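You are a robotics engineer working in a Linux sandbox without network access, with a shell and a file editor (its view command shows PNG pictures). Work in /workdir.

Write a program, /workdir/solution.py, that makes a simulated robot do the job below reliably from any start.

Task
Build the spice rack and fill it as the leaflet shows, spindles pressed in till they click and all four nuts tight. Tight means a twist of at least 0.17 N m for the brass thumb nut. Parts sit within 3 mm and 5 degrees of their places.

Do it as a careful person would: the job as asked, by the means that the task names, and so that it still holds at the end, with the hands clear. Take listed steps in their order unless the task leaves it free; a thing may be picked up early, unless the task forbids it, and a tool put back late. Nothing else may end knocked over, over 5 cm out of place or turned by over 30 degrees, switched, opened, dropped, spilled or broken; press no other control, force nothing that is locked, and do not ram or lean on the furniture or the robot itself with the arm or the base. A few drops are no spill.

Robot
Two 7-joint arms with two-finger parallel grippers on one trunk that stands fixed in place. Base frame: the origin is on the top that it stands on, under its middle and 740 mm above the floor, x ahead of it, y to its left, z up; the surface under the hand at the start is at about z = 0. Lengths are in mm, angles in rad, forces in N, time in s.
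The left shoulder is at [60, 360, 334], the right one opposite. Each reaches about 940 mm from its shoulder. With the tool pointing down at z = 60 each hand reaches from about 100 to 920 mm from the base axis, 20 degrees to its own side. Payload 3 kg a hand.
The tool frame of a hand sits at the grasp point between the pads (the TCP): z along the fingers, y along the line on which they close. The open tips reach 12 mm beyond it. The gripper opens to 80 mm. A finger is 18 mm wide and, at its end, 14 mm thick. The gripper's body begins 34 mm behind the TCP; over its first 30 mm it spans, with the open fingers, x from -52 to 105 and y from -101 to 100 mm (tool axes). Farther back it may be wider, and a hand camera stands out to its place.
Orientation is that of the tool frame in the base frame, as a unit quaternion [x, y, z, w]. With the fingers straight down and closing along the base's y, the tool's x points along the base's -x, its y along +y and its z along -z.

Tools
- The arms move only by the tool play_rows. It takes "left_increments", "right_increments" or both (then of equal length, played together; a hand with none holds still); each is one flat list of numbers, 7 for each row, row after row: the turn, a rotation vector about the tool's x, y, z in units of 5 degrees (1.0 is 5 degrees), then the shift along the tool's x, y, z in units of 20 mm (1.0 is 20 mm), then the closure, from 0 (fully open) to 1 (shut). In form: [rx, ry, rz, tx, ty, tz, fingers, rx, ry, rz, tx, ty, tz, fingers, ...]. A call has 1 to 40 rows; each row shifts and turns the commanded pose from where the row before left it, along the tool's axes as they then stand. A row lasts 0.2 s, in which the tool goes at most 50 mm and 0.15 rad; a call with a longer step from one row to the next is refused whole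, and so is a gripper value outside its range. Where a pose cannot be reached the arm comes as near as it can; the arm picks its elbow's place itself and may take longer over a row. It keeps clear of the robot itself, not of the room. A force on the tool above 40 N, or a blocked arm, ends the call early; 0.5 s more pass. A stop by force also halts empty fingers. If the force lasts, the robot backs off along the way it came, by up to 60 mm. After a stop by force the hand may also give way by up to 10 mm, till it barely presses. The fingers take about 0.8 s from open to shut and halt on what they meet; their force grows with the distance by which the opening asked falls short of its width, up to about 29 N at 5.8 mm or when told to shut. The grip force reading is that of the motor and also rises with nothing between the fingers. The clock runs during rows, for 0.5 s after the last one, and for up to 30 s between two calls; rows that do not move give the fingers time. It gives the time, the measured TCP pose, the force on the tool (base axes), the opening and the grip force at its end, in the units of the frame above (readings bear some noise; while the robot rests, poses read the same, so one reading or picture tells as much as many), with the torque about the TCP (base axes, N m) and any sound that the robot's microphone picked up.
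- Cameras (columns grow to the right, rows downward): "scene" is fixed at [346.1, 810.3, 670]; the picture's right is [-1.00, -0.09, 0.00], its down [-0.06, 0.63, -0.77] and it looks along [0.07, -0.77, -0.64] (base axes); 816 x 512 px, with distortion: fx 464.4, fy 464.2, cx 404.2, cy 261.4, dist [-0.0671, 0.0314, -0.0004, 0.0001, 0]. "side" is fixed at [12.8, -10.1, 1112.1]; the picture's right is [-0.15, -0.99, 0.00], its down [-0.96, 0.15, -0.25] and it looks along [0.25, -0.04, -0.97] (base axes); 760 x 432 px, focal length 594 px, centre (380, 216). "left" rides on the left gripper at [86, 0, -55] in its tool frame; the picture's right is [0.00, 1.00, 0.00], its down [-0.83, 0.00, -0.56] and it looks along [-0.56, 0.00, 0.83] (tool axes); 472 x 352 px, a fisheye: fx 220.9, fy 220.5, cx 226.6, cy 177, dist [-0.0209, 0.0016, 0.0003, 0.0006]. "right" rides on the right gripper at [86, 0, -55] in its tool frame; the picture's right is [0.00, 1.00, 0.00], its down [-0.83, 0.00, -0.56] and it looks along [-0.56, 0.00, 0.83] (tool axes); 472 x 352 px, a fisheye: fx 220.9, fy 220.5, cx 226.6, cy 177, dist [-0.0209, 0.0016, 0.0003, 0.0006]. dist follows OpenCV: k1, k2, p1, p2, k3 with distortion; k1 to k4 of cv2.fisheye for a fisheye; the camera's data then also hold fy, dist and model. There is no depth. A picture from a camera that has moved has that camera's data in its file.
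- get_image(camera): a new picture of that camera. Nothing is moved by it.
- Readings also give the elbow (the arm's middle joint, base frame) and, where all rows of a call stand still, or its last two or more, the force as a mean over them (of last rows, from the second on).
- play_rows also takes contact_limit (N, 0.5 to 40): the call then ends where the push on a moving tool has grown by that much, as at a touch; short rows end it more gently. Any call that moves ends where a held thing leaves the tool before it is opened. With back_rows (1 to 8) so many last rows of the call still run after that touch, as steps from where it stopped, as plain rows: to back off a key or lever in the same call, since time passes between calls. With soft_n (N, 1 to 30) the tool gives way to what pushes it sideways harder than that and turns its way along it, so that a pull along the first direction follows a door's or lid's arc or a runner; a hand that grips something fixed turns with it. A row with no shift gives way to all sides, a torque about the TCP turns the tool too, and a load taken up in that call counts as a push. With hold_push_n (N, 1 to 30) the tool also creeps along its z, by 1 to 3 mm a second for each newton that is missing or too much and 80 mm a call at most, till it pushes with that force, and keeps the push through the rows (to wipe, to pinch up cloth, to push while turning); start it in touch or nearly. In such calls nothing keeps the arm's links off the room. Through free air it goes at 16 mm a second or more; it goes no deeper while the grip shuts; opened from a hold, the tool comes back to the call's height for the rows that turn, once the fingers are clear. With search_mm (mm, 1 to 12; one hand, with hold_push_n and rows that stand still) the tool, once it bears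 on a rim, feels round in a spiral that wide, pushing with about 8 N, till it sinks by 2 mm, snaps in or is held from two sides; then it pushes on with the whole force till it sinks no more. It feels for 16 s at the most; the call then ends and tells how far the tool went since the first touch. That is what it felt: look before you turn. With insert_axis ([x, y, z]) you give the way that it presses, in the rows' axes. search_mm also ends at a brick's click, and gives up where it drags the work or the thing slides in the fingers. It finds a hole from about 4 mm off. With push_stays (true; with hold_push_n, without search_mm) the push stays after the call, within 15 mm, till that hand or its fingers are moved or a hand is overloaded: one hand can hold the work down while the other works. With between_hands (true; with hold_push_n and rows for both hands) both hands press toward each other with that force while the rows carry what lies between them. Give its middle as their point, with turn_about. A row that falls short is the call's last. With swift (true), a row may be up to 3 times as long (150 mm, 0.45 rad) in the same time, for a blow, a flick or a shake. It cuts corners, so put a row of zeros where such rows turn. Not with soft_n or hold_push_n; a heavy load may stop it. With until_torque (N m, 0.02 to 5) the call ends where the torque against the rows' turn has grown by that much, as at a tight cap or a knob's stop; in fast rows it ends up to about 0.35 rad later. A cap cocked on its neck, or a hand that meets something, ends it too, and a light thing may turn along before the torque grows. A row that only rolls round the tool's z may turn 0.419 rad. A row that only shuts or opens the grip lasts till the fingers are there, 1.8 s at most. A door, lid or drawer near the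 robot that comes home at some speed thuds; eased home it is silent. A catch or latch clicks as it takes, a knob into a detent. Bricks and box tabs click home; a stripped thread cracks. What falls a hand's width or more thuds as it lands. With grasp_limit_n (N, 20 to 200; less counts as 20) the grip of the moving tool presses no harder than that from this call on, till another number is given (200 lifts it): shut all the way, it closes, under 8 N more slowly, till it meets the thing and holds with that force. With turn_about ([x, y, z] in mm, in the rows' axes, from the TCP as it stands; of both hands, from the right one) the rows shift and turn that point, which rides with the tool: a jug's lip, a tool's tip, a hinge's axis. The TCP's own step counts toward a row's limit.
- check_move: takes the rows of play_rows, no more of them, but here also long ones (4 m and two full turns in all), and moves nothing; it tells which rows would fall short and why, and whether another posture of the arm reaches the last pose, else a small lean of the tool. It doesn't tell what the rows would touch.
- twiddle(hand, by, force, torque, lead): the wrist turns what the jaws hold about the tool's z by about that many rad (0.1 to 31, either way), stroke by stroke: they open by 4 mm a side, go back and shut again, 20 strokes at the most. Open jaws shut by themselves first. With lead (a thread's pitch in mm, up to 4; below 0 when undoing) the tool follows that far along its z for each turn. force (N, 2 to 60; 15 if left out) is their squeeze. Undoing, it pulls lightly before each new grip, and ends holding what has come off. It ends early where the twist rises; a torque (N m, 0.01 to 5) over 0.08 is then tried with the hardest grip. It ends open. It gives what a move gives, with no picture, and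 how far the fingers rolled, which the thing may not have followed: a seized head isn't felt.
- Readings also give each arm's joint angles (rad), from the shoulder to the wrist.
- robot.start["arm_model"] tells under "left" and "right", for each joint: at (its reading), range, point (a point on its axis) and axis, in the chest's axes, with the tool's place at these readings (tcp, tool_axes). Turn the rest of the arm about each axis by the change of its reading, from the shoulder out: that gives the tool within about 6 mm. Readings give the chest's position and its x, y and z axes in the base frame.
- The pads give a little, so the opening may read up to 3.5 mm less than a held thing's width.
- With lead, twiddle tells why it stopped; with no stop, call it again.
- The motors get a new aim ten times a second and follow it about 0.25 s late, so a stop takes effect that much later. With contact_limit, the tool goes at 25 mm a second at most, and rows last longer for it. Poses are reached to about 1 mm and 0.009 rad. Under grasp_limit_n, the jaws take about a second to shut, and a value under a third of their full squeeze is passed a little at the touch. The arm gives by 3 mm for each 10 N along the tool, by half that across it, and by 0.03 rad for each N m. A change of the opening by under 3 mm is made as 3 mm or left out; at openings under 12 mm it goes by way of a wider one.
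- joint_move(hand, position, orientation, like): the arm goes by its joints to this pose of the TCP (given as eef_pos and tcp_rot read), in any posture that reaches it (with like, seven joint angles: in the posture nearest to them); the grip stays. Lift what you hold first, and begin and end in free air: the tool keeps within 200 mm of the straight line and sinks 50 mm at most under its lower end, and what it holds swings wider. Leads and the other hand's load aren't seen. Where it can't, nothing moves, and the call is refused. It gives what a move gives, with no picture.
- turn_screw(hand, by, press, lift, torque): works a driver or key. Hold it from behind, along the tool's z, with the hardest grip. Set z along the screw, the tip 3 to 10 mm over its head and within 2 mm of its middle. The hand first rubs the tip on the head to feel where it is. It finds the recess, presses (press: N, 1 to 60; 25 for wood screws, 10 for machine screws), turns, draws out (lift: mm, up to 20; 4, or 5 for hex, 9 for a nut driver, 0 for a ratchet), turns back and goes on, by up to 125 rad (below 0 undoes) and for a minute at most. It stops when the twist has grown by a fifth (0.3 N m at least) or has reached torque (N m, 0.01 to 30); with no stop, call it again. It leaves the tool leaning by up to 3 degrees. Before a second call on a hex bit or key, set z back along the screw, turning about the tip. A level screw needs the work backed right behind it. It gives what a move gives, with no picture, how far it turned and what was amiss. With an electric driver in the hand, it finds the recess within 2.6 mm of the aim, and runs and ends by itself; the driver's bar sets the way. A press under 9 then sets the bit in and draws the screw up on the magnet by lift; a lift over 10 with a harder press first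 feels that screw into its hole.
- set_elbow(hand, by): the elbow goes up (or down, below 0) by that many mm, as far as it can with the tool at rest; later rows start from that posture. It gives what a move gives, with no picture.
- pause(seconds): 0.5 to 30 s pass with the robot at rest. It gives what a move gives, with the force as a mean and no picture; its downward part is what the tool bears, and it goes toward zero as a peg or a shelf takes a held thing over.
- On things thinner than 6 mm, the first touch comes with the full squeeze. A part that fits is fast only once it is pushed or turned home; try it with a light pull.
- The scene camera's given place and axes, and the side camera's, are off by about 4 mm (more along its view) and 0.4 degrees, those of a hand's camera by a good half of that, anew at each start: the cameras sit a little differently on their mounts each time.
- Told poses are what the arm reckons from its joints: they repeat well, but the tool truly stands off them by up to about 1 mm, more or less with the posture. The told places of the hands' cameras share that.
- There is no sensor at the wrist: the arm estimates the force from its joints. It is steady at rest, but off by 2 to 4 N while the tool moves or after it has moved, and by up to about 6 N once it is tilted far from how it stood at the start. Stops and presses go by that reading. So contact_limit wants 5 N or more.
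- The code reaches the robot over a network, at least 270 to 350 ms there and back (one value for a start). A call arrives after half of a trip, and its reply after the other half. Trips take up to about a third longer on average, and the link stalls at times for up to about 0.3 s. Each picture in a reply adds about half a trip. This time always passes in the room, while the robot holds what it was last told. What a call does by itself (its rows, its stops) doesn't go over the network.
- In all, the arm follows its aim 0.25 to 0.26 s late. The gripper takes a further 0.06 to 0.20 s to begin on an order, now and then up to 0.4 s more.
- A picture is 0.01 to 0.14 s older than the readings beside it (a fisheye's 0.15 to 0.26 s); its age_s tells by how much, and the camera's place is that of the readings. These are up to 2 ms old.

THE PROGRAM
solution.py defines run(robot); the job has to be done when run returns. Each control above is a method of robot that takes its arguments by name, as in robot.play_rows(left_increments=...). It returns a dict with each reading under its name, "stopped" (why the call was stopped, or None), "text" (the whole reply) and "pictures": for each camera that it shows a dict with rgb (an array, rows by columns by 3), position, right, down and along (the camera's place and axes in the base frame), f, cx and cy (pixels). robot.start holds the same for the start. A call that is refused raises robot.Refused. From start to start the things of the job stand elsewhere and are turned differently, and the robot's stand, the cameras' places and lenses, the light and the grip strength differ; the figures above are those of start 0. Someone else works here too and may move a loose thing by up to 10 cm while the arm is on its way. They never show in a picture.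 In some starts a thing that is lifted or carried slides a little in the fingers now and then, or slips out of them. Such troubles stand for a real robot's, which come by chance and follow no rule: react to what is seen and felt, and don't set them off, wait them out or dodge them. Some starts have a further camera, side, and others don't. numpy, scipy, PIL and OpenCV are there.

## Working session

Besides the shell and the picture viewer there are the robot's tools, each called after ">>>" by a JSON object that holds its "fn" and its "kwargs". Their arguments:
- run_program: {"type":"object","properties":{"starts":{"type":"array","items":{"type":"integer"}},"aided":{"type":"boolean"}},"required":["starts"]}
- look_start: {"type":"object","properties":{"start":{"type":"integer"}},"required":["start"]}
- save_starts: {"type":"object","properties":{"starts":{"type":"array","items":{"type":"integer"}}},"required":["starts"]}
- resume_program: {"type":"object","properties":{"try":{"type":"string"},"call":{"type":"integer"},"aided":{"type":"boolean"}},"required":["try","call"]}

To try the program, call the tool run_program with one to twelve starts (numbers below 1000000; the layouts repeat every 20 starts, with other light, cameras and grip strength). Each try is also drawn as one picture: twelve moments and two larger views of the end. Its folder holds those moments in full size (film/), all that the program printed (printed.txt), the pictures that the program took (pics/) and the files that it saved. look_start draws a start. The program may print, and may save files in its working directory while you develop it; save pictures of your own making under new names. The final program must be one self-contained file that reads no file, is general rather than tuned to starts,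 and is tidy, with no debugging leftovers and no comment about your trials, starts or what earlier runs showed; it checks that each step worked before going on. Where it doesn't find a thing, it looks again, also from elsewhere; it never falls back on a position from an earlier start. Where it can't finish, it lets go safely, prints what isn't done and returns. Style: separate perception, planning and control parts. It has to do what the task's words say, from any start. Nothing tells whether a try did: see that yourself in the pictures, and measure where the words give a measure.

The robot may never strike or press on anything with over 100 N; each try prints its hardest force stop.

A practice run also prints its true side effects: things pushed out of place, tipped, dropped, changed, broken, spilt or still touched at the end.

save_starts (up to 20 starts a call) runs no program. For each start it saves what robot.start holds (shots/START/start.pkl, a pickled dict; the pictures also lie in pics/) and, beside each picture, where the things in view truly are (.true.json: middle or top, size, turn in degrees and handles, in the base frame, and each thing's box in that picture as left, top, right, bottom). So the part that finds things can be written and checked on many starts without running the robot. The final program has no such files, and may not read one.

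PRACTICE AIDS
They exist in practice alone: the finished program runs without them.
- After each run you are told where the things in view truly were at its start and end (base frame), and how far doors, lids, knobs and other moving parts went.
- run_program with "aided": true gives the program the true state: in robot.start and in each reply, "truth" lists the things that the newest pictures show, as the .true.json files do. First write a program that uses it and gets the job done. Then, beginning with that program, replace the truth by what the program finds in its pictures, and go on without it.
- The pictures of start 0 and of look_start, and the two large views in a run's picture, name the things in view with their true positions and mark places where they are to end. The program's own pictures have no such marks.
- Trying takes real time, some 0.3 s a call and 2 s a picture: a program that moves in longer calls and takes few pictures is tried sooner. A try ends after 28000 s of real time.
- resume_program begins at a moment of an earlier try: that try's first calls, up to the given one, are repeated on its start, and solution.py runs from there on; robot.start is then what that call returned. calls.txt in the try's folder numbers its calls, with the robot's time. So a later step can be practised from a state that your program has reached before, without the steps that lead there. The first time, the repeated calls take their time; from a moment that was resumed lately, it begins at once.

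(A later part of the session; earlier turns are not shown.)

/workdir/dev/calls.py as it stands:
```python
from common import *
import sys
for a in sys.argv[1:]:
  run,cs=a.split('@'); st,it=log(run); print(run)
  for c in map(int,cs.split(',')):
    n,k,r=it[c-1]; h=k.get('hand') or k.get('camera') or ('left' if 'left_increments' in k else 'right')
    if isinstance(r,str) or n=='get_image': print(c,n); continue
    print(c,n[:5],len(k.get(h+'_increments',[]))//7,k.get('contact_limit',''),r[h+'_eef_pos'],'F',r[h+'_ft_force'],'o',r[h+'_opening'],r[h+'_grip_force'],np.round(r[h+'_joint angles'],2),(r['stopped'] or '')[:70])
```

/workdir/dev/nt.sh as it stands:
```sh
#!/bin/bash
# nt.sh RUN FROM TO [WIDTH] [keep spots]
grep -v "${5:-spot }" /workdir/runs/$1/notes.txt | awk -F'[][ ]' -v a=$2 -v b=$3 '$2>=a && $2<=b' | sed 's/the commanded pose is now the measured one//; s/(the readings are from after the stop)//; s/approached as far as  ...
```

```bash
cd /workdir; dev/nt.sh 036_start146 135 225 150 | grep -v "areas\|hole"; echo; dev/nt.sh 036_start146 400 432 150 XXX | grep -v "areas\|spot nut [123]"; echo; dev/nt.sh 036_start151 640 700 220
```

```text
[137 292s] grip 12.9 miss [ 0.2 -0. -0.3]
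[145 304s] load z -1.3 pitch 0.0 0.00>0.00 n4
[148 312s] down [-0.5 -0. 9.7]
[149 313s] pressed [-0.7 -0.1 9.7]
[150 331s] play_rows: the right tool went since the first touch: [-0.1, -0.1, -2.9]
[150 331s] felt [-0.9 -0.3 6.7]
[151 334s] pushed -2.4
[152 336s] pushed -3.0
[153 338s] SETBACK the spindle did not go in
[159 348s] load z -1.0 pitch -22.4 0.02>0.91 n23
[159 348s] LOAD MOVED
[159 348s] SETBACK the way down is not as planned
[165 358s] load z -0.7 pitch -0.3 0.97>0.98 n43
[168 367s] down [ 0. -0.4 -2.8]
[169 368s] pushed -4.3
[170 370s] pushed -9.0
[171 372s] SETBACK the spindle did not go in
[177 380s] load z -16.2 pitch 9.7 0.00>0.81 n37
[177 380s] LOAD MOVED
[177 380s] SETBACK the way down is not as planned
[183 390s] load z -15.7 pitch 3.7 0.36>1.00 n52
[186 399s] down [-0.6 -0.1 -3.7]
[187 401s] pushed -7.7
[188 402s] pushed -8.6
[195 413s] load z -16.7 pitch 5.0 0.32>0.81 n64
[198 422s] down [ 0.3 -0.3 -3.7]
[200 425s] SETBACK the spindle did not go in
[200 425s] spindle by left cost 0.1 stance 0 tilt 0.0>0.0 x 0
[213 454s] grip 12.9 miss [ 0.7 0.3 -0.1]
[221 467s] load z 3.3 pitch -4.7 0.51>0.96 n97
[224 476s] down [-0.1 -0.7 1.2]
[225 478s] play_rows: heard: snap
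[225 478s] pushed 0.1

[400 990s] twiddle: rolled: 5.637 | strokes: 5 | stopped: torque
[400 990s] nut 5.6 [-0.1 0.2 0.6]
[402 1004s] twiddle: rolled: 0.017 | strokes: 2 | stopped: torque
[403 1005s] nut by right cost 1.4 stance 0 tilt 0.0>0.0 x 0
[410 1015s] spot nut 0 1.00 1.00 [246. 342.]
[410 1015s] hole -0.12
[413 1024s] grip 0.0
[413 1024s] SETBACK the jaws did not close on the nut
[415 1028s] nut by right cost 1.8 stance 0 tilt 0.0>0.0 x 0
[416 1030s] SETBACK the right arm finds no way
[416 1030s] nut by right cost 2.7 stance 0 tilt 0.0>0.0 x 0
[422 1056s] spot nut 0 0.98 1.00 [319. 308.]
[422 1056s] hole -0.03
[422 1056s] SETBACK the way down is not as planned
[422 1056s] nut by right cost 2.1 stance 0 tilt 0.0>0.0 x 0
[430 1068s] spot nut 0 0.99 0.89 [320. 308.]
[430 1068s] spot nut 0 0.98 0.88 [320. 308.]
[430 1068s] hole -0.13
[430 1068s] SETBACK the way down is not as planned
[430 1068s] nut by right cost 2.2 stance 0 tilt 0.2>0.2 x 0 to [200. -60.]

[641 1460s] down [-0.1 -0.4 5.2]
[643 1463s] nut by left cost 16.8 stance 0 tilt 0.0>0.0 x 0
[662 1544s] twiddle: rolled: 2.321 | strokes: 5 | stopped: the grip shut on nothing
[662 1544s] nut 2.3 [12. -7.3 6.3]
[663 1545s] SETBACK the nut did not run down
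[665 1548s] nut by left cost 16.5 stance 0 tilt 0.0>0.0 x 0
[676 1629s] twiddle: rolled: 6.283 | strokes: 8
[676 1629s] nut 6.3 [ 0.5 0.5 -2. ]
[678 1695s] twiddle: rolled: 6.981 | strokes: 8
[678 1695s] nut 7.0 [ 0.1 5.3 -0.9]
[680 1758s] twiddle: rolled: 6.283 | strokes: 8
[680 1758s] nut 6.3 [ 0.5 3.3 -1.6]
[682 1825s] twiddle: rolled: 6.981 | strokes: 8
[682 1825s] nut 7.0 [ 0.4 3.3 -2.4]
[683 1826s] SETBACK the nut did not run down
[684 1827s] slide by right [ 42. -42.]
```

```bash
cd /workdir; grep -h " by left cost\| by right cost\|hardship\|site" runs/036_start151/notes.txt | cut -c1-90 | grep -v spindle; python dev/calls.py 036_start151@661,662,675,676,678 | cut -c1-160; cat > dev/u19.py <<'E'
import glob,re
for d in sorted(glob.glob('/workdir/runs/03[0456]*')):
    L=open(d+'/notes.txt').read().split('\n'); cur=None; out=[]
    for l in L:
        m=re.search(r'\] (.*) by (left|right) cost ([\d.]+) stance (\d) tilt ([\d.]+)>([\d.]+) x -?\d+( to)?',l)
        if m: cur=m if m.group(1)=='spindle' and not m.group(7) else None; ld=None
        if cur and 'load z' in l: ld=re.search(r'load z (\S+) pitch (\S+) \S+>(\S+) n(\d+)',l)
        if cur and ' down [' in l:
            z=float(l.split('[')[2].split(']')[0].split()[2]); out.append('%s%s:%s/%s n%s %s'%(cur.group(2)[0],cur.group(4),ld.group(1),ld.group(2),ld.group(4),('**%.1f**'%z) if z>3 else '')); cur=None
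    print(d[-3:],' | '.join(out))
E
python dev/u19.py | grep "\*\*\|n[0-9] \|n1[0-9] "; python dev/u19.py | tr '|' '\n' | wc -l
```

```text
[52 98s] hardship inf
[52 98s]   site [300. 100.] -66 0.0 0.0
[52 98s] shelf by right cost 0.0 stance 0 tilt 0.0>0.0 x 0 to [300. 100.]
[78 175s] back board by right cost 0.5 stance 0 tilt 0.0>0.0 x -28
[160 369s] end board by left cost 0.3 stance 0 tilt 0.0>0.0 x 0 to [420. 160.]
[498 1152s] end board by right cost 0.4 stance 0 tilt 0.0>0.0 x 0
[524 1205s] end board by right cost 5.9 stance 0 tilt 0.0>0.0 x 0 to [420. 160.]
[545 1251s] end board by right cost 0.3 stance 0 tilt 0.0>0.0 x 0
[565 1297s] grooved rail by left cost 1.2 stance 0 tilt 0.1>0.1 x 0
[591 1350s] bored rail by left cost 0.7 stance 0 tilt 0.1>0.1 x 0
[614 1394s] nut by right cost 6.2 stance 0 tilt 0.6>0.6 x 0
[643 1463s] nut by left cost 16.8 stance 0 tilt 0.0>0.0 x 0
[665 1548s] nut by left cost 16.5 stance 0 tilt 0.0>0.0 x 0
[701 1890s] nut by right cost 0.1 stance 0 tilt 0.0>0.0 x 0
[715 1964s] nut by left cost 0.1 stance 0 tilt 0.0>0.0 x 0
[749 2191s] nut by right cost 2.7 stance 0 tilt 0.0>0.0 x 0
[782 2425s] nut by right cost 5.5 stance 0 tilt 0.5>0.5 x 0 to [160.  80.]
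[805 2481s] nut by right cost 0.5 stance 0 tilt 0.0>0.0 x 0
[836 2716s] red jar by right cost 0.2 stance 0 tilt 0.0>0.0 x 0
[858 2766s] yellow jar by right cost 0.4 stance 0 tilt 0.0>0.0 x 0
[880 2813s] green jar by left cost 3.8 stance 0 tilt 0.5>0.5 x 0
[903 2895s] black jar by left cost 0.4 stance 0 tilt 0.0>0.0 x 0
036_start151
661 play_ 1  [210.4, 205.0, 98.0] F [-0.2, 0.9, -0.2] o 19.9 27.8 [-1.19 -0.18  1.81  2.8  -2.6  -0.35 -1.29] 
662 twidd 0  [222.4, 197.7, 103.9] F [-1.6, 0.6, -0.5] o 0.0 10.7 [-0.99 -0.48  1.54  2.85 -2.13 -0.53 -1.53] the grip shut on nothing
675 play_ 1  [211.9, 215.4, 97.8] F [0.3, -0.2, 0.4] o 20.6 28.0 [-1.24 -0.15  1.84  2.8  -2.7  -0.33 -3.34] 
676 twidd 0  [212.4, 215.9, 94.6] F [-0.2, -0.3, -0.9] o 33.4 0.1 [-1.26 -0.17  1.86  2.8  -2.66 -0.33 -3.4 ] 
678 twidd 0  [212.0, 220.7, 94.6] F [-0.3, -0.3, -0.5] o 34.0 0.1 [-1.23 -0.14  1.83  2.81 -2.7  -0.31 -3.4 ] 
103 r0:-0.2/-0.6 n38  | r0:-1.3/0.0 n0  | r0:-1.3/0.0 n5 
t94 r0:-0.3/-1.2 n35  | r0:-1.3/0.0 n4  | r0:-0.6/0.0 n83 
t95 l0:1.8/-4.5 n75  | l0:-1.3/0.0 n3  | l0:0.2/-0.1 n30 
t96 r0:0.5/0.4 n32  | r0:-0.3/0.1 n121  | r0:-1.1/0.5 n12 
t97 r0:-1.3/0.0 n4 **7.4** | r0:-1.3/0.3 n20  | l0:-0.2/-0.3 n67 **9.7**
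t98 r0:-1.3/0.0 n1  | r0:-1.3/-1.5 n45  | r0:-0.5/-1.0 n36 
t99 r0:0.4/1.9 n33  | r0:-1.3/0.0 n2  | l0:-0.6/-0.5 n43 
123 r0:0.1/-0.7 n39  | l0:-1.6/-0.5 n43  | r0:-0.4/-0.2 n11 **9.2**
127 r0:-1.2/-2.2 n102  | r0:0.1/-1.6 n34  | r0:-1.3/0.0 n5 
129 r0:-1.5/-0.2 n24 **7.0** | r0:-0.7/-1.2 n25  | r0:-1.3/0.0 n5 
131 r0:-1.4/-1.2 n13  | r0:-0.0/-0.6 n22  | l0:-1.1/-0.7 n61 
132 r0:-0.4/-2.0 n77  | l0:0.0/0.0 n8  | l0:-0.3/-0.6 n36 
134 r0:-1.3/0.2 n26  | r0:0.9/-2.5 n90  | r0:0.2/1.2 n13 
135 l0:0.7/-0.2 n12  | l0:-1.3/0.0 n5  | l0:1.0/0.6 n32 
136 r0:-1.4/-0.5 n103  | r0:-1.3/0.0 n4 **9.4** | r2:-1.8/-1.3 n85  | r0:-0.2/-0.4 n30 
137 r0:1.7/29.1 n13  | r0:2.5/-2.8 n77  | l0:0.7/-1.5 n43 
138 r0:-0.5/-0.3 n111  | l0:9.5/3.0 n34 **15.6** | l0:-1.6/-0.6 n39 
140 l0:2.2/-4.2 n108 **6.3** | l0:2.9/-5.3 n114  | l0:2.5/-4.8 n142 
141 l0:-1.1/0.0 n126  | l0:-0.9/-0.7 n104  | r0:-0.8/0.5 n14 
143 r0:0.6/-0.3 n48  | r0:-0.2/-0.2 n7 **7.3** | r0:-1.3/0.0 n4 
146 l0:0.2/-0.4 n100  | r0:-1.3/0.0 n4 **9.7** | l0:3.3/-4.7 n97  | r1:0.2/-3.7 n115 
148 r0:-1.7/-2.6 n114  | r0:-1.3/0.0 n3  | r0:-0.3/-0.4 n34 
149 r0:-1.2/-0.6 n82  | r0:-1.0/-0.7 n18  | r0:-1.3/0.0 n4 
151 l2:-1.3/0.0 n1  | r2:2.1/-2.4 n105  | l0:0.1/-2.0 n130 
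152 r0:-1.4/0.5 n22  | l0:1.9/-0.1 n10  | l0:0.9/1.4 n36 
154 r0:3.5/-3.5 n130 **8.2** | r0:-1.3/0.0 n4  | l0:0.3/-3.3 n99 
155 l0:0.2/1.4 n17  | l0:-0.4/-0.5 n66  | l0:-0.4/-0.1 n42 
132
```

```bash
cd /workdir; cat > dev/u20.py <<'E'
import glob,re
for d in sorted(glob.glob('/workdir/runs/0[23]*')):
    try: L=open(d+'/notes.txt').read().split('\n')
    except: continue
    cur=None; out=None
    for l in L+['] x by left cost 0 stance 0 tilt 0>0 x 0']:
        m=re.search(r'\] (.*) by (left|right) cost',l)
        if m or 'SETBACK' in l:
            if out and len(out)>1 and float(out[0].split()[-1].rstrip(']'))>3: print(d[14:].replace('_start','/'),' '.join(out)[:200], 'FAIL' if 'SETBACK' in l else '')
            out=None
            cur=m if m and m.group(1)=='spindle' and ' to [' not in l else None
        if cur and ' down [' in l: out=[]
        if cur and out is not None and re.search('down|pressed|felt|pushed|snap|went',l): out.append(re.sub(r'\s+',' ',re.sub(r'^\[\d+ (\d+)s\]|play_rows:|the \w+ tool|since the first touch|stopped.*|heard: ','',l)).strip().replace(' ]',']'))
E
python dev/u20.py
```

```text
022/20 down [0.4 0.2 6.9] went : [0.1, 0.1, -1.8] felt [-0.9 0.6 1.9] pushed 0.2 pushed -0.8 FAIL
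022/23 down [0.1 0.3 3.8] pushed 2.6 pushed -1.7 FAIL
022/29 down [ 0. -0.1 3.6] pushed 1.5 pushed 0.1 FAIL
025/13 down [ 0. -0.6 7.5] went : [0.0, 0.5, -1.6] felt [-1.7 -0.3 -0.6] snap pushed -2.5 
025/16 down [0.7 0. 8.5] went : [2.9, 1.3, -2.6] | snap | felt [ 4.1 1.6 -1.6] 
025/17 down [-0. 0.2 6.5] snap pushed -0.2 
025/40 down [-0.8 -0.3 6.8] pushed 6.4 pushed 6.5 FAIL
025/41 down [ 0.2 -0.3 8.9] went : [-0.3, 0.2, -2.1] felt [ 0.6 0.1 -0.8] snap pushed -2.0 
027/46 down [-0.3 -0.1 6.4] snap pushed -0.1 
027/52 down [-0.4 -0.6 9.2] went : [4.6, -0.9, -2.9] felt [-3.6 -4. 6.1] snap pushed 0.0 
028/56 down [ 0.3 -0.1 9.7] went : [1.6, 0.3, -8.5] | felt [-0.1 -1.9 1.] snap pushed 0.0 
029/85 down [ 0.2 -0.1 8.4] went : [0.3, 0.2, -2.5] felt [ 0.6 0.6 -2.1] snap pushed -7.3 
029/88 down [-0.3 -0.3 7.2] went : [0.6, -0.1, -0.6] felt [ 1. -0.6 0.1] snap pushed -1.4 
029/88 down [-0.7 -0.3 6.9] snap pushed -0.2 
030/97 down [-0.2 -0.7 7.4] pressed [-0.4 -0.4 1.9] snap pushed 0.1 
030/97 down [-1.1 -0.4 9.7] pressed [-1.1 -0.3 9.7] went : [-2.2, 1.4, -8.7] | felt [2. 0.6 0.9] snap pushed -0.4 
032/112 down [ 0.9 -0.2 8.3] pressed [ 0.5 -0.4 8.] went : [0.8, 0.4, -2.2] felt [ 1. -0.2 -2.5] snap pushed -5.9 
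033/105 down [-0.4 0.3 9.3] pressed [-0.5 0.3 9.3] went : [-0.8, -0.4, -2.6] felt [-0.1 -0.1 6.5] pushed 5.8 pushed -3.9 FAIL
034/123 down [1. 0.2 9.2] pressed [0.9 0.1 9.2] went : [2.0, 1.0, -8.6] | felt [ 0.3 -2.4 0.8] snap pushed -0.6 
034/129 down [0.6 0.1 7.] pressed [-0.2 -0.1 1.3] snap pushed -1.1 
035/136 down [-0.4 0. 9.4] pressed [-0.5 0. 9.4] went : [-0.5, 0.6, -3.8] felt [-1.1 -0.4 5.5] pushed -2.6 pushed -4.0 FAIL
035/138 down [-0.4 0.2 15.6] pressed [-0.8 0.1 15.5] went : [4.0, 1.9, -3.1] | snap | felt [-4.3 -2. 11.9] pressed [-4.7 -1.9 11.9] went : [-0.5, 0.1, -0.1] felt [-4.4 -1.7 11.9] pressed [-3.7 -2.3 11.8] 
035/140 down [-0.3 0.1 6.3] snap pushed -0.0 
036/143 down [0.5 0.1 7.3] pressed [ 0.7 -0.4 1.3] snap pushed -3.5 
036/146 down [-0.5 -0. 9.7] pressed [-0.7 -0.1 9.7] went : [-0.1, -0.1, -2.9] felt [-0.9 -0.3 6.7] pushed -2.4 pushed -3.0 FAIL
036/154 down [0. 0. 8.2] pressed [-0.3 -0. 1.2] snap pushed -4.8 
```

```bash
cd /workdir; dev/nt.sh 036_start151 100 500 130 | grep -v "areas\|hole\|load z\|REFUSED"; echo; dev/nt.sh 036_start147 440 490 130;  dev/nt.sh 036_start155 262 300 130
```

```text
[110 248s] grip 12.8 miss [-0. 0.1 -0.3]
[112 252s] play_rows: stopped in row 5 (right hand): the held thing left the tool; 
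[112 252s] SETBACK the right arm did not get there: stopped in row 5 (right hand): the held thing left the tool; 
[113 253s] spindle by right cost 0.1 stance 0 tilt 0.0>0.0 x 0
[120 271s] grip 0.0
[120 271s] SETBACK the jaws did not close on the spindle
[149 318s] spindle by left cost 7.9 stance 1 tilt 0.5>1.1 x 10
[160 369s] SETBACK the way down is not as planned
[160 369s] end board by left cost 0.3 stance 0 tilt 0.0>0.0 x 0 to [420. 160.]
[169 420s] grip 21.6 miss [-0.1 -0.2 -0.2]
[180 441s] down [ 0.4 -0.1 0.1]
[182 444s] spindle by right cost 4.2 stance 2 tilt 0.4>0.4 x -9 to [ 520. -294.]
[195 497s] grip 12.4 miss [ 0.3 0.2 -0.1]
[206 518s] down [ 0.1 -0.2 0.2]
[208 521s] spindle by left cost 7.0 stance 2 tilt 0.5>1.1 x 10
[224 584s] grip 12.6 miss [-1.6 0.2 -0.7]
[242 629s] play_rows: heard: snap
[242 629s] down [0.5 0.1 0.1]
[245 633s] spindle by right cost 0.3 stance 0 tilt 0.0>0.0 x 0
[257 658s] grip 0.0
[257 658s] SETBACK the jaws did not close on the spindle
[259 662s] spindle by right cost 0.3 stance 0 tilt 0.0>0.0 x 0
[266 680s] grip 0.0
[266 680s] SETBACK the jaws did not close on the spindle
[378 891s] loose on shelf 0.23 [-54. -37. 18.] [0. 0. 1.]
[378 891s] loose on holder 0.34 [-19. 57. 22.] [1. 0. 0.]
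[378 891s] spindle by left cost 3.5 stance 1 tilt 0.5>0.5 x -10 to [440. -66.]
[394 927s] grip 12.2 miss [ 0.5 -0.1 -1.2]
[405 948s] down [ 0. -0.1 1. ]
[407 951s] spindle by right cost 4.3 stance 1 tilt 0.7>0.9 x -10
[418 972s] SETBACK the way down is not as planned
[418 972s] spindle by right cost 4.5 stance 2 tilt 0.4>0.4 x 9 to [ 500. -294.]
[429 1008s] grip 12.6 miss [ 0.2 -0.1 -0.2]
[440 1033s] down [-0. 0.2 -0.2]
[442 1036s] spindle by right cost 3.0 stance 2 tilt 0.7>0.9 x -10
[457 1065s] grip 12.4 miss [ 0.8 -0.3 -1.1]
[468 1088s] down [0. 0.2 2.8]
[469 1091s] play_rows: heard: snap
[469 1091s] pushed -5.8
[471 1095s] spindle by left cost 0.1 stance 0 tilt 0.0>0.0 x 0
[484 1124s] grip 12.8 miss [ 0.2 -0.1 0.4]
[495 1146s] down [-0.1 -0. 1.4]
[496 1148s] play_rows: heard: snap
[496 1148s] pushed 0.1
[498 1152s] end board by right cost 0.4 stance 0 tilt 0.0>0.0 x 0

[443 1560s] grip 43.3 miss [-0.5 -0.1 -0.1]
[451 1574s] load z 5.7 pitch 0.0 0.00>0.81 n31
[451 1574s] LOAD MOVED
[454 1586s] down [ 0.9 -0.2 -3.6]
[461 1603s] load z -0.0 pitch 0.0 0.00>0.69 n13
[464 1612s] down [-0. -0.2 -4. ]
[466 1615s] SETBACK the red jar did not go in
[466 1615s] red jar by right cost 0.1 stance 0 tilt 0.0>0.0 x 0
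[477 1641s] grip 43.3 miss [ 0.1 -0.2 -0.1]
[485 1653s] load z -0.9 pitch -0.0 1.00>1.00 n22
[488 1665s] down [0.4 0.7 0.1]
[490 1669s] yellow jar by right cost 1.2 stance 0 tilt 0.2>0.2 x 0
[262 560s] load z -1.6 pitch 0.0 0.31>0.31 n36
[265 567s] down [-0.1 -0.1 9.3]
[266 568s] pressed [-0. -0.3 9.3]
[267 586s] play_rows: the right tool went since the first touch: [-0.1, 0.3, 0.1]
[267 586s] felt [-0.4 -0.4 9.4]
[268 587s] pressed [-0.2 -0.7 9.5]
[275 598s] load z 2.0 pitch 0.0 0.00>0.89 n19
[278 606s] down [-0.1 -0.1 4.2]
[280 610s] SETBACK the nut did not go in
[280 610s] nut by right cost 0.3 stance 0 tilt 0.0>0.0 x 0
[286 620s] hole -0.03
[289 628s] grip 19.5 miss [-0. 0.3 0.3]
[300 648s] load z 1.1 pitch -0.0 0.33>0.62 n32
```

```bash
cd /workdir; ls; wc src/*.py; cat dev/build.sh
```

```text
__pycache__
bak
dev
pics
runs
shots
solution.py
src
start0
   138    600   4969 src/a_geometry.py
   115    598   4688 src/b_parts.py
   167    894   7913 src/c0_cameras.py
   147    924   7944 src/c1_fit.py
   419   2989  25646 src/c2_search.py
   160   1101   8869 src/d_kinematics.py
   181   1045   9769 src/e_planning.py
   566   3919  31957 src/f_grasps.py
   157    732   7221 src/g_control.py
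   520   2357  23097 src/h_job.py
  2570  15159 132073 total
#!/bin/bash
# usage: build.sh [tail files in dev/...]   (no args = final file)
cd /workdir; cat src/*.py > dev/sol.py; cp dev/sol.py solution.py
for f in "$@"; do cat dev/$f.py >> solution.py; done
python3 -m py_compile solution.py
```

```bash
cd /workdir; cat src/h_job.py | head -420
```

```text
# ======================================================================================================
# The job
# ======================================================================================================

ATTEMPTS = 7
RUN_DOWN_TORQUE, FINAL_TORQUES, THREAD_LEAD = 0.12, (0.26, 0.22, 0.2), 1.0


class Changed(Setback):
    """The table or the load is not as the plan took it to be."""
    weight = 0.4


class Lost(Setback):
    """A look over the whole table did not show a thing."""
    weight = 2.5


class Blocked(Setback):
    """The load cannot be set down where it was meant to go."""


@contextmanager
def blaming(arm, stop):
    """Makes later plans shun the stop's posture if the moves there go wrong."""
    try:
        yield
    except Changed:
        raise
    except Setback as setback:
        arm.chain.failed += [stop.postures[1]] * (3 if isinstance(setback, Refusal) else 1)
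        raise


class Job:
    """Carries out the leaflet's steps and checks each of them."""

    def __init__(self, robot):
        readings = dict(robot.start)
        self.arms = left, right = [Arm(robot, name, readings) for name in ('left', 'right')]
        left.other, right.other = right, left
        self.bench = Bench(POLE + left.chain.stand + right.chain.stand)
        self.planner, self.navigator = Planner(self.arms, self.bench), Navigator(self.bench)
        self.seats, self.misfits, self.berth = seats_of(COLOURS), 0, None

    # Getting about and looking

    def go(self, arm, posture):
        if np.abs(arm.posture - posture).max() > 0.01:
            route = self.navigator.route(arm, posture)
            if route is None:
                raise Setback(f'the {arm.name} arm finds no way')
            arm.follow(route)

    def make_way(self, arm, postures):
        for rest in self.navigator.ways_aside(arm, postures, arm.hand()):
            route = self.navigator.route(arm.other, rest)
            if route is not None:
                return arm.other.follow(route)

    def view_from(self, arm, posture):
        """The view from a posture, in a list that is empty if the arm cannot get there."""
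        route = None if posture is None else self.navigator.route(arm, posture)
        if route is None:
            return []
        arm.follow(route)
        return [arm.look()]

    def look_round(self, arm, stop, point):
        """Looks at a point from the side, and then from above the stop, where the arm stays."""
        views = self.view_from(arm, self.navigator.side_view(arm, stop.postures[0], point))
        self.go(arm, stop.postures[0])
        return views + [arm.look()]

    def views_all_round(self, arm, thing):
        postures = self.navigator.round_of(arm, thing.frame)
        if len(postures):
            self.make_way(arm, postures)
        return [view for posture in postures for view in self.view_from(arm, posture)]

    def survey(self, wanted):
        """Looks over the table from above, and from further places as long as a wanted thing is missing."""
        views = []
        for spots in self.navigator.lookouts():
            for arm in self.arms:
                side = np.sign(arm.chain.shoulder[1])
                self.make_way(arm, [resting_postures(arm.chain)[5]])
                for x, y in spots:
                    views += self.view_from(arm, self.navigator.lookout(arm, x, side * y))
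            self.bench.take_stock(views, wanted)
            if not any(thing.missing for thing in wanted):
                return views
        self.search_supports([thing for thing in wanted if thing.missing and thing.kind == 'spindle'])
        if any(thing.missing for thing in wanted):
            raise Lost('not found: ' + ', '.join(thing.kind for thing in wanted if thing.missing))
        return views

    def search_supports(self, spindles):
        """Looks closely at the shelf and the holder for spindles that are not on the table."""
        views_of = {}
        for support in (self.bench.shelf, self.bench.holder) if spindles else ():
            views = [view for arm in self.arms for view in self.views_all_round(arm, support)]
            if views:
                self.relocate(views, support)
                views_of[support] = views
        for spindle in spindles:
            self.bench.spot_on_supports(spindle, views_of)

    def get_bearings(self):
        """Finds everything, and learns from the shelf how each hand's camera truly sits."""
        bench = self.bench
        for arm in self.arms:
            arm.line(raised(arm.tool, max(LOOKOUT_HEIGHT - arm.tool[2, 3], 0)), 45)
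        views = self.survey(bench.landmarks)
        close = []
        for arm in self.arms[::-1]:
            own = self.views_all_round(arm, bench.shelf)
            if len(own) > 2:
                self.relocate(own, bench.shelf)
                bench.calibrate(own)
                if not arm.lens.is_calibrated:
                    raise Changed('the outline of the shelf was not made out')
            close += own
        bench.refine(bench.loose(), views)
        bench.take_stock(views, bench.things)
        if bench.missing():
            views += self.survey(bench.things)
        bench.tell_apart(close or views, views)
        self.seats = seats_of(bench.jar_order)
        return True

    def relocate(self, views, target, point=None):
        """Brings the bench up to date from the views; nothing that they should show may be gone."""
        for thing in self.bench.follow_up(views, target, point):
            raise Changed(f'the {thing.kind} is not where it was')

    def confirm(self, arm, planned, tool, opening, thing):
        """Makes sure that a pose of the tool, as the last look has it, is still near the plan and free."""
        distance, angle = apart(planned, tool)
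        gap = self.planner.space(arm, thing).hand_gaps(tool[None], hand_spheres(opening))[0]
        if distance > 15 or angle > 0.15 or gap < 0.5:
            raise Changed('the way down is not as planned')

    # Taking up and setting down

    def approach(self, transfer):
        """Lowers the open jaws round a thing, after a look at how it stands; gives the pose that they were to take."""
        arm, thing, stop, hold = transfer.arm, transfer.thing, transfer.start, transfer.hold
        self.make_way(arm, [*stop.postures, *transfer.end.postures])
        if abs(arm.opening - hold.wide) > 3:
            arm.open_to(hold.wide)
        planned = stop.frame @ transfer.approach
        views = self.look_round(arm, stop, planned[:3, 3])
        self.relocate(views, thing.root, planned[:3, 3])
        self.bench.examine(thing, views)
        tool = min(thing.frame @ hold.turns @ transfer.approach, key=lambda variant: apart(variant, planned)[1])
        self.confirm(arm, planned, tool, hold.wide, thing)
        arm.line(raised(tool, arm.aim[2, 3] - tool[2, 3]))
        touched = arm.line(tool, 10, contact_limit=12)
        if touched and apart(tool, arm.tool)[0] > (3 if thing.stance == UPRIGHT else 18):
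            self.bench.not_there(thing)
            raise Setback(f'the fingers met something above the {thing.kind}')
        if touched or thing.kind == 'spindle' and thing.stance != UPRIGHT and arm.line(raised(tool, -5), 1.2, contact_limit=6):
            arm.line(raised(arm.tool, 0.5))
        return tool

    def take(self, transfer):
        arm, thing = transfer.arm, transfer.thing
        tool = self.approach(transfer)
        self.grip(transfer)
        miss = inverse(arm.tool) @ tool
        thing.fallen |= bool(arm.tool[2, 3] > tool[2, 3] + 4)
        note(f'  grip {arm.opening:.1f} miss {np.round(miss[:3, 3], 1)}', 3)
        self.berth = (thing.support, thing.place, thing.seat)
        arm.hold, arm.taken_from = transfer.hold, None if thing.support else thing.place
        self.bench.things.remove(thing)
        thing.place = shift(miss[0, 3], 0, miss[2, 3]) @ turn(y=rotation_vector(miss[:3, :3])[1]) @ inverse(transfer.grasp)
        thing.support, thing.seat, thing.fitted, arm.load = None, None, False, thing
        arm.line(raised(arm.aim, 20), 6)
        self.rise(arm, transfer.start)

    def grip(self, transfer):
        """Closes the jaws. They may catch a toppled part askew, which then still counts as fallen."""
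        arm, thing, hold = transfer.arm, transfer.thing, transfer.hold
        arm.open_to(0)
        widest = hold.width + 3 if thing.stance == UPRIGHT else hold.wide - 4
        if not hold.width - 3 < arm.opening < widest:
            note(f'  grip {arm.opening:.1f}', 3)
            self.bench.not_there(thing)
            raise Setback(f'the jaws did not close on the {thing.kind}')
        thing.fallen = arm.opening > hold.width + 3 or thing.stance != UPRIGHT and thing.support is not None

    def check_grip(self, arm):
        """Gives up a load that has left the jaws."""
        if arm.load and arm.opening < arm.hold.width - 5:
            thing, arm.load = arm.load, None
            self.bench.let_fall(thing, arm.tool @ thing.place, *self.berth)
            raise Changed(f'the {thing.kind} slipped out of the jaws')

    def measure_load(self, arm, views):
        """Sees whether the held part has slid or swung in the jaws."""
        place = self.bench.place_in_hand(arm.load, views)
        if place is not None:
            arm.load.place = place
            for view in views:
                view.load = arm.held()

    def bring(self, arm, goal, seat=None):
        """Carries the load over its goal and looks; gives the stop there and the pose that the part is to take."""
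        thing, bench, opening = arm.load, self.bench, arm.hold.loose
        grasp = inverse(thing.place)
        stop = self.planner.stops(arm, thing, arm.hold, goal, grasp[None], opening, seat, near=arm.posture)[0]
        if not np.isfinite(stop.cost):
            raise Blocked(f'the {thing.kind} cannot be set down as it is held')
        variant = inverse(bench.shelf.frame) @ stop.frame if seat else None
        point = raised(stop.frame, seat.entry if seat else 0)[:3, 3]
        with blaming(arm, stop):
            self.make_way(arm, stop.postures)
            views = self.look_round(arm, stop, point)
        self.check_grip(arm)
        self.measure_load(arm, views)
        self.relocate(views, bench.shelf if seat else None, point)
        frame = bench.shelf.frame @ variant if seat else stop.frame
        self.confirm(arm, stop.frame @ grasp, frame @ inverse(thing.place), opening, thing)
        return stop, frame

    def lower(self, arm, frame, entry):
        """Lets the load down till it bears on something."""
        tool = frame @ inverse(arm.load.place)
        arm.line(raised(tool, arm.aim[2, 3] - tool[2, 3]))
        if not arm.line(raised(tool, entry + 10), 10, contact_limit=12):
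            way = np.concatenate([np.arange(entry + 6, 7, -5), np.arange(6, -4.5, -2)])
            arm.play([raised(tool, height) for height in way], contact_limit=8)
        self.check_grip(arm)
        note(f'  down {np.round((inverse(frame) @ arm.tool @ arm.load.place)[:3, 3], 1)}', 3)

    @staticmethod
    def height(arm, frame):
        """How far above the frame the load stands."""
        return (arm.tool @ arm.load.place)[2, 3] - frame[2, 3]

    def let_go(self, arm, place, support=None, seat=None):
        thing, arm.load = arm.load, None
        thing.place, thing.support, thing.seat = place, support, seat
        self.bench.things.append(thing)
        arm.aim = raised(arm.tool, 0.5)
        arm.open_to(arm.hold.loose)
        return thing

    def rise(self, arm, stop):
        arm.line(raised(arm.aim, max(arm.chain.forward(stop.postures[0])[0, 2, 3] - arm.aim[2, 3], 5)), 20)
        self.check_grip(arm)

    def put_by(self, arm, spot):
        """Sets the load down on the table."""
        stop, frame = self.bring(arm, spot)
        if not self.planner.has_room(arm.load, frame):
            raise Blocked('the spot on the table is taken')
        with blaming(arm, stop):
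            self.lower(arm, frame, 0)
        if self.height(arm, frame) > (30 if arm.load.fallen else 12):
            self.rise(arm, stop)
            raise Blocked('the spot on the table is not free')
        thing = self.let_go(arm, spot)
        thing.place = thing.footing @ thing.bearing
        self.rise(arm, stop)

    def unload(self, arm, stance=None):
        """Puts the load down on any free spot."""
        for spot in self.planner.spots_for_load(arm, stance):
            with suppress(Blocked):
                return self.put_by(arm, spot)
        raise Setback(f'there is no place for the {arm.load.kind}')

    # Building

    def insert(self, arm, seat):
        """Puts the load into its seat and makes it fast there; a part that will not go in is put by, to be taken anew."""
        shelf = self.bench.shelf
        stop, frame = self.bring(arm, shelf.frame @ seat.place, seat)
        self.berth = (shelf, raised(seat.place, seat.resting), seat)
        with blaming(arm, stop):
            arm.sounds.clear()
            self.lower(arm, frame, seat.entry)
            went_in = self.click_home(arm, frame, seat) if seat.kind == 'spindle' else self.settle(arm, frame, seat)
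        if not went_in:
            self.misfits += 1
            arm.load.fallen = True
            arm.chain.failed.append(stop.postures[1])
            self.rise(arm, stop)
            if seat.kind not in UNSTEADY or self.misfits % 3 == 0:
                self.unload(arm)
            raise Setback(f'the {seat.kind} did not go in')
        grasp = inverse(arm.load.place)
        thing = self.let_go(arm, self.berth[1], shelf, seat)
        if seat.kind != 'nut' or can_twirl(grasp):
            self.make_fast(arm, thing, stop)
        self.rise(arm, stop)

    def push_down(self, arm, frame, enough):
        if self.height(arm, frame) > enough:
            arm.line(raised(arm.aim, -self.height(arm, frame) - 3), 2, contact_limit=9)
            note(f'  pressed {np.round((inverse(frame) @ arm.tool @ arm.load.place)[:3, 3], 1)}', 2)
        self.check_grip(arm)

    def feel_down(self, arm, frame, enough):
        """Feels for the way in wherever the load rests on a rim, till it is low enough or gets no lower."""
        before = np.inf
        self.push_down(arm, frame, enough)
        while enough < self.height(arm, frame) < before - 1.5:
            before = self.height(arm, frame)
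            arm.feel_in(10, min(4 + 2 * self.misfits, 9))
            note(f'  felt {np.round((inverse(frame) @ arm.tool @ arm.load.place)[:3, 3], 1)}', 2)
            self.push_down(arm, frame, enough)

    def settle(self, arm, frame, seat):
        """Tells whether the load has come down on its seat."""
        self.feel_down(arm, frame, seat.resting + 1.3)
        return -3.5 < self.height(arm, frame) - seat.resting < 2.4

    def click_home(self, arm, frame, seat):
        """Presses a spindle whose peg has found its hole; tells whether it clicked."""
        self.feel_down(arm, frame, seat.entry - 3)
        for force in (25, 34):
            if not arm.heard_click() and self.height(arm, frame) < seat.entry - 3:
                arm.line(raised(arm.aim, -self.height(arm, frame) - 12), 2, contact_limit=force)
                note(f'  pushed {self.height(arm, frame):.1f}', 3)
        return arm.heard_click()

    def run_down(self, arm, nut):
        """Turns the nut between the jaws till it bears on the rail, with the hand following it down."""
        middle, stopped = arm.tool[:2, 3], ''
        for _ in range(4):
            left = nut.place[2, 3] - nut.seat.place[2, 3]
            stopped, angle = arm.twiddle(min(2 * np.pi * left / THREAD_LEAD + 6, 16.0), RUN_DOWN_TORQUE, lead=THREAD_LEAD)
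            nut.place = raised(nut.place, -min(angle / (2 * np.pi) * THREAD_LEAD, left))
            note(f'  nut {angle:.1f} {np.round(arm.tool[:3, 3] - (*middle, nut.frame[2, 3] + NUT_HEIGHT), 1)}', 3)
            across = np.zeros(2) if stopped else np.clip(middle - arm.tool[:2, 3], -3, 3)
            arm.line(shift(*across, nut.frame[2, 3] + NUT_HEIGHT - arm.tool[2, 3]) @ arm.aim)
            if stopped:
                break
        if 'twist' not in stopped or nut.place[2, 3] > nut.seat.place[2, 3] + 2:
            raise Setback('the nut did not run down')

    @staticmethod
    def tighten(arm):
        """Tightens the nut between the jaws with as high a torque as the pads will carry."""
        for torque in FINAL_TORQUES:
            stopped, _ = arm.twiddle(0.45, torque, force=60.0)
            if 'twist' in stopped:
                return
            if stopped:
                break
            arm.open_to(36)
            arm.quarter_roll()
        raise Setback('the nut did not come tight')

    def make_fast(self, arm, thing, stop):
        """Finishes a step whose part is in its seat, between the jaws."""
        if thing.kind == 'nut':
            with blaming(arm, stop):
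                self.run_down(arm, thing)
                self.tighten(arm)
        thing.place, thing.fitted = thing.seat.place, True

    def carry_out(self, transfer):
        note(f'{transfer.thing.kind} by {transfer.arm.name} cost {transfer.cost:.1f} stance {transfer.thing.stance} tilt {tilt_of(DOWN @ transfer.start.frame @ transfer.grasp):.1f}>{tilt_of(DOWN @ transfer.end.frame @ transfer.grasp):.1f} x {transfer.grasp[0, 3]:.0f}' + ('' if transfer.seat else f' to {np.round(transfer.end.frame[:2, 3])}'), 2)
        arm, thing = transfer.arm, transfer.thing
        if thing.kind == 'nut' and thing.seat and thing.seat is transfer.seat:
            with blaming(arm, transfer.start):
                self.approach(transfer)
                self.grip(transfer)
            self.make_fast(arm, thing, transfer.start)
            return self.rise(arm, transfer.start)
        stance = thing.stance
        with blaming(arm, transfer.start):
            self.take(transfer)
        if thing.fallen and stance != UPRIGHT:
            self.unload(arm, stance)
        elif transfer.seat:
            self.insert(arm, transfer.seat)
        else:
            self.put_by(arm, transfer.goal)

    # The order of the work

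    def persist(self, step):
        """Repeats a step, getting clear after each setback, till it says that it is done."""
        setbacks = 0
        for _ in range(4 * ATTEMPTS):
            try:
                if step():
                    return
            except Setback as setback:
                note(f'SETBACK {setback}', 1)
                setbacks += setback.weight
                if setbacks >= ATTEMPTS:
                    raise
                self.get_clear()
        raise Setback('too many moves were needed')

    def get_clear(self):
        """Opens jaws that hold nothing, and lifts both hands above the parts."""
        for arm in self.arms:
            with suppress(Setback):
                self.check_grip(arm)
            with suppress(Setback):
                arm.aim = arm.tool
                if not arm.load and arm.closure > 0.95:
                    arm.open_to(max(arm.opening + 14, 30))
                hand = arm.hand()
                lowest = (carry(arm.tool, hand[:, :3])[:, 2] - hand[:, 3]).min()
                if lowest < CEILING - 15:
                    arm.line(raised(arm.aim, CEILING - lowest), 15)

    def regroup(self):
        """Empties the hands and finds what has gone astray."""
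        for arm in self.arms:
```

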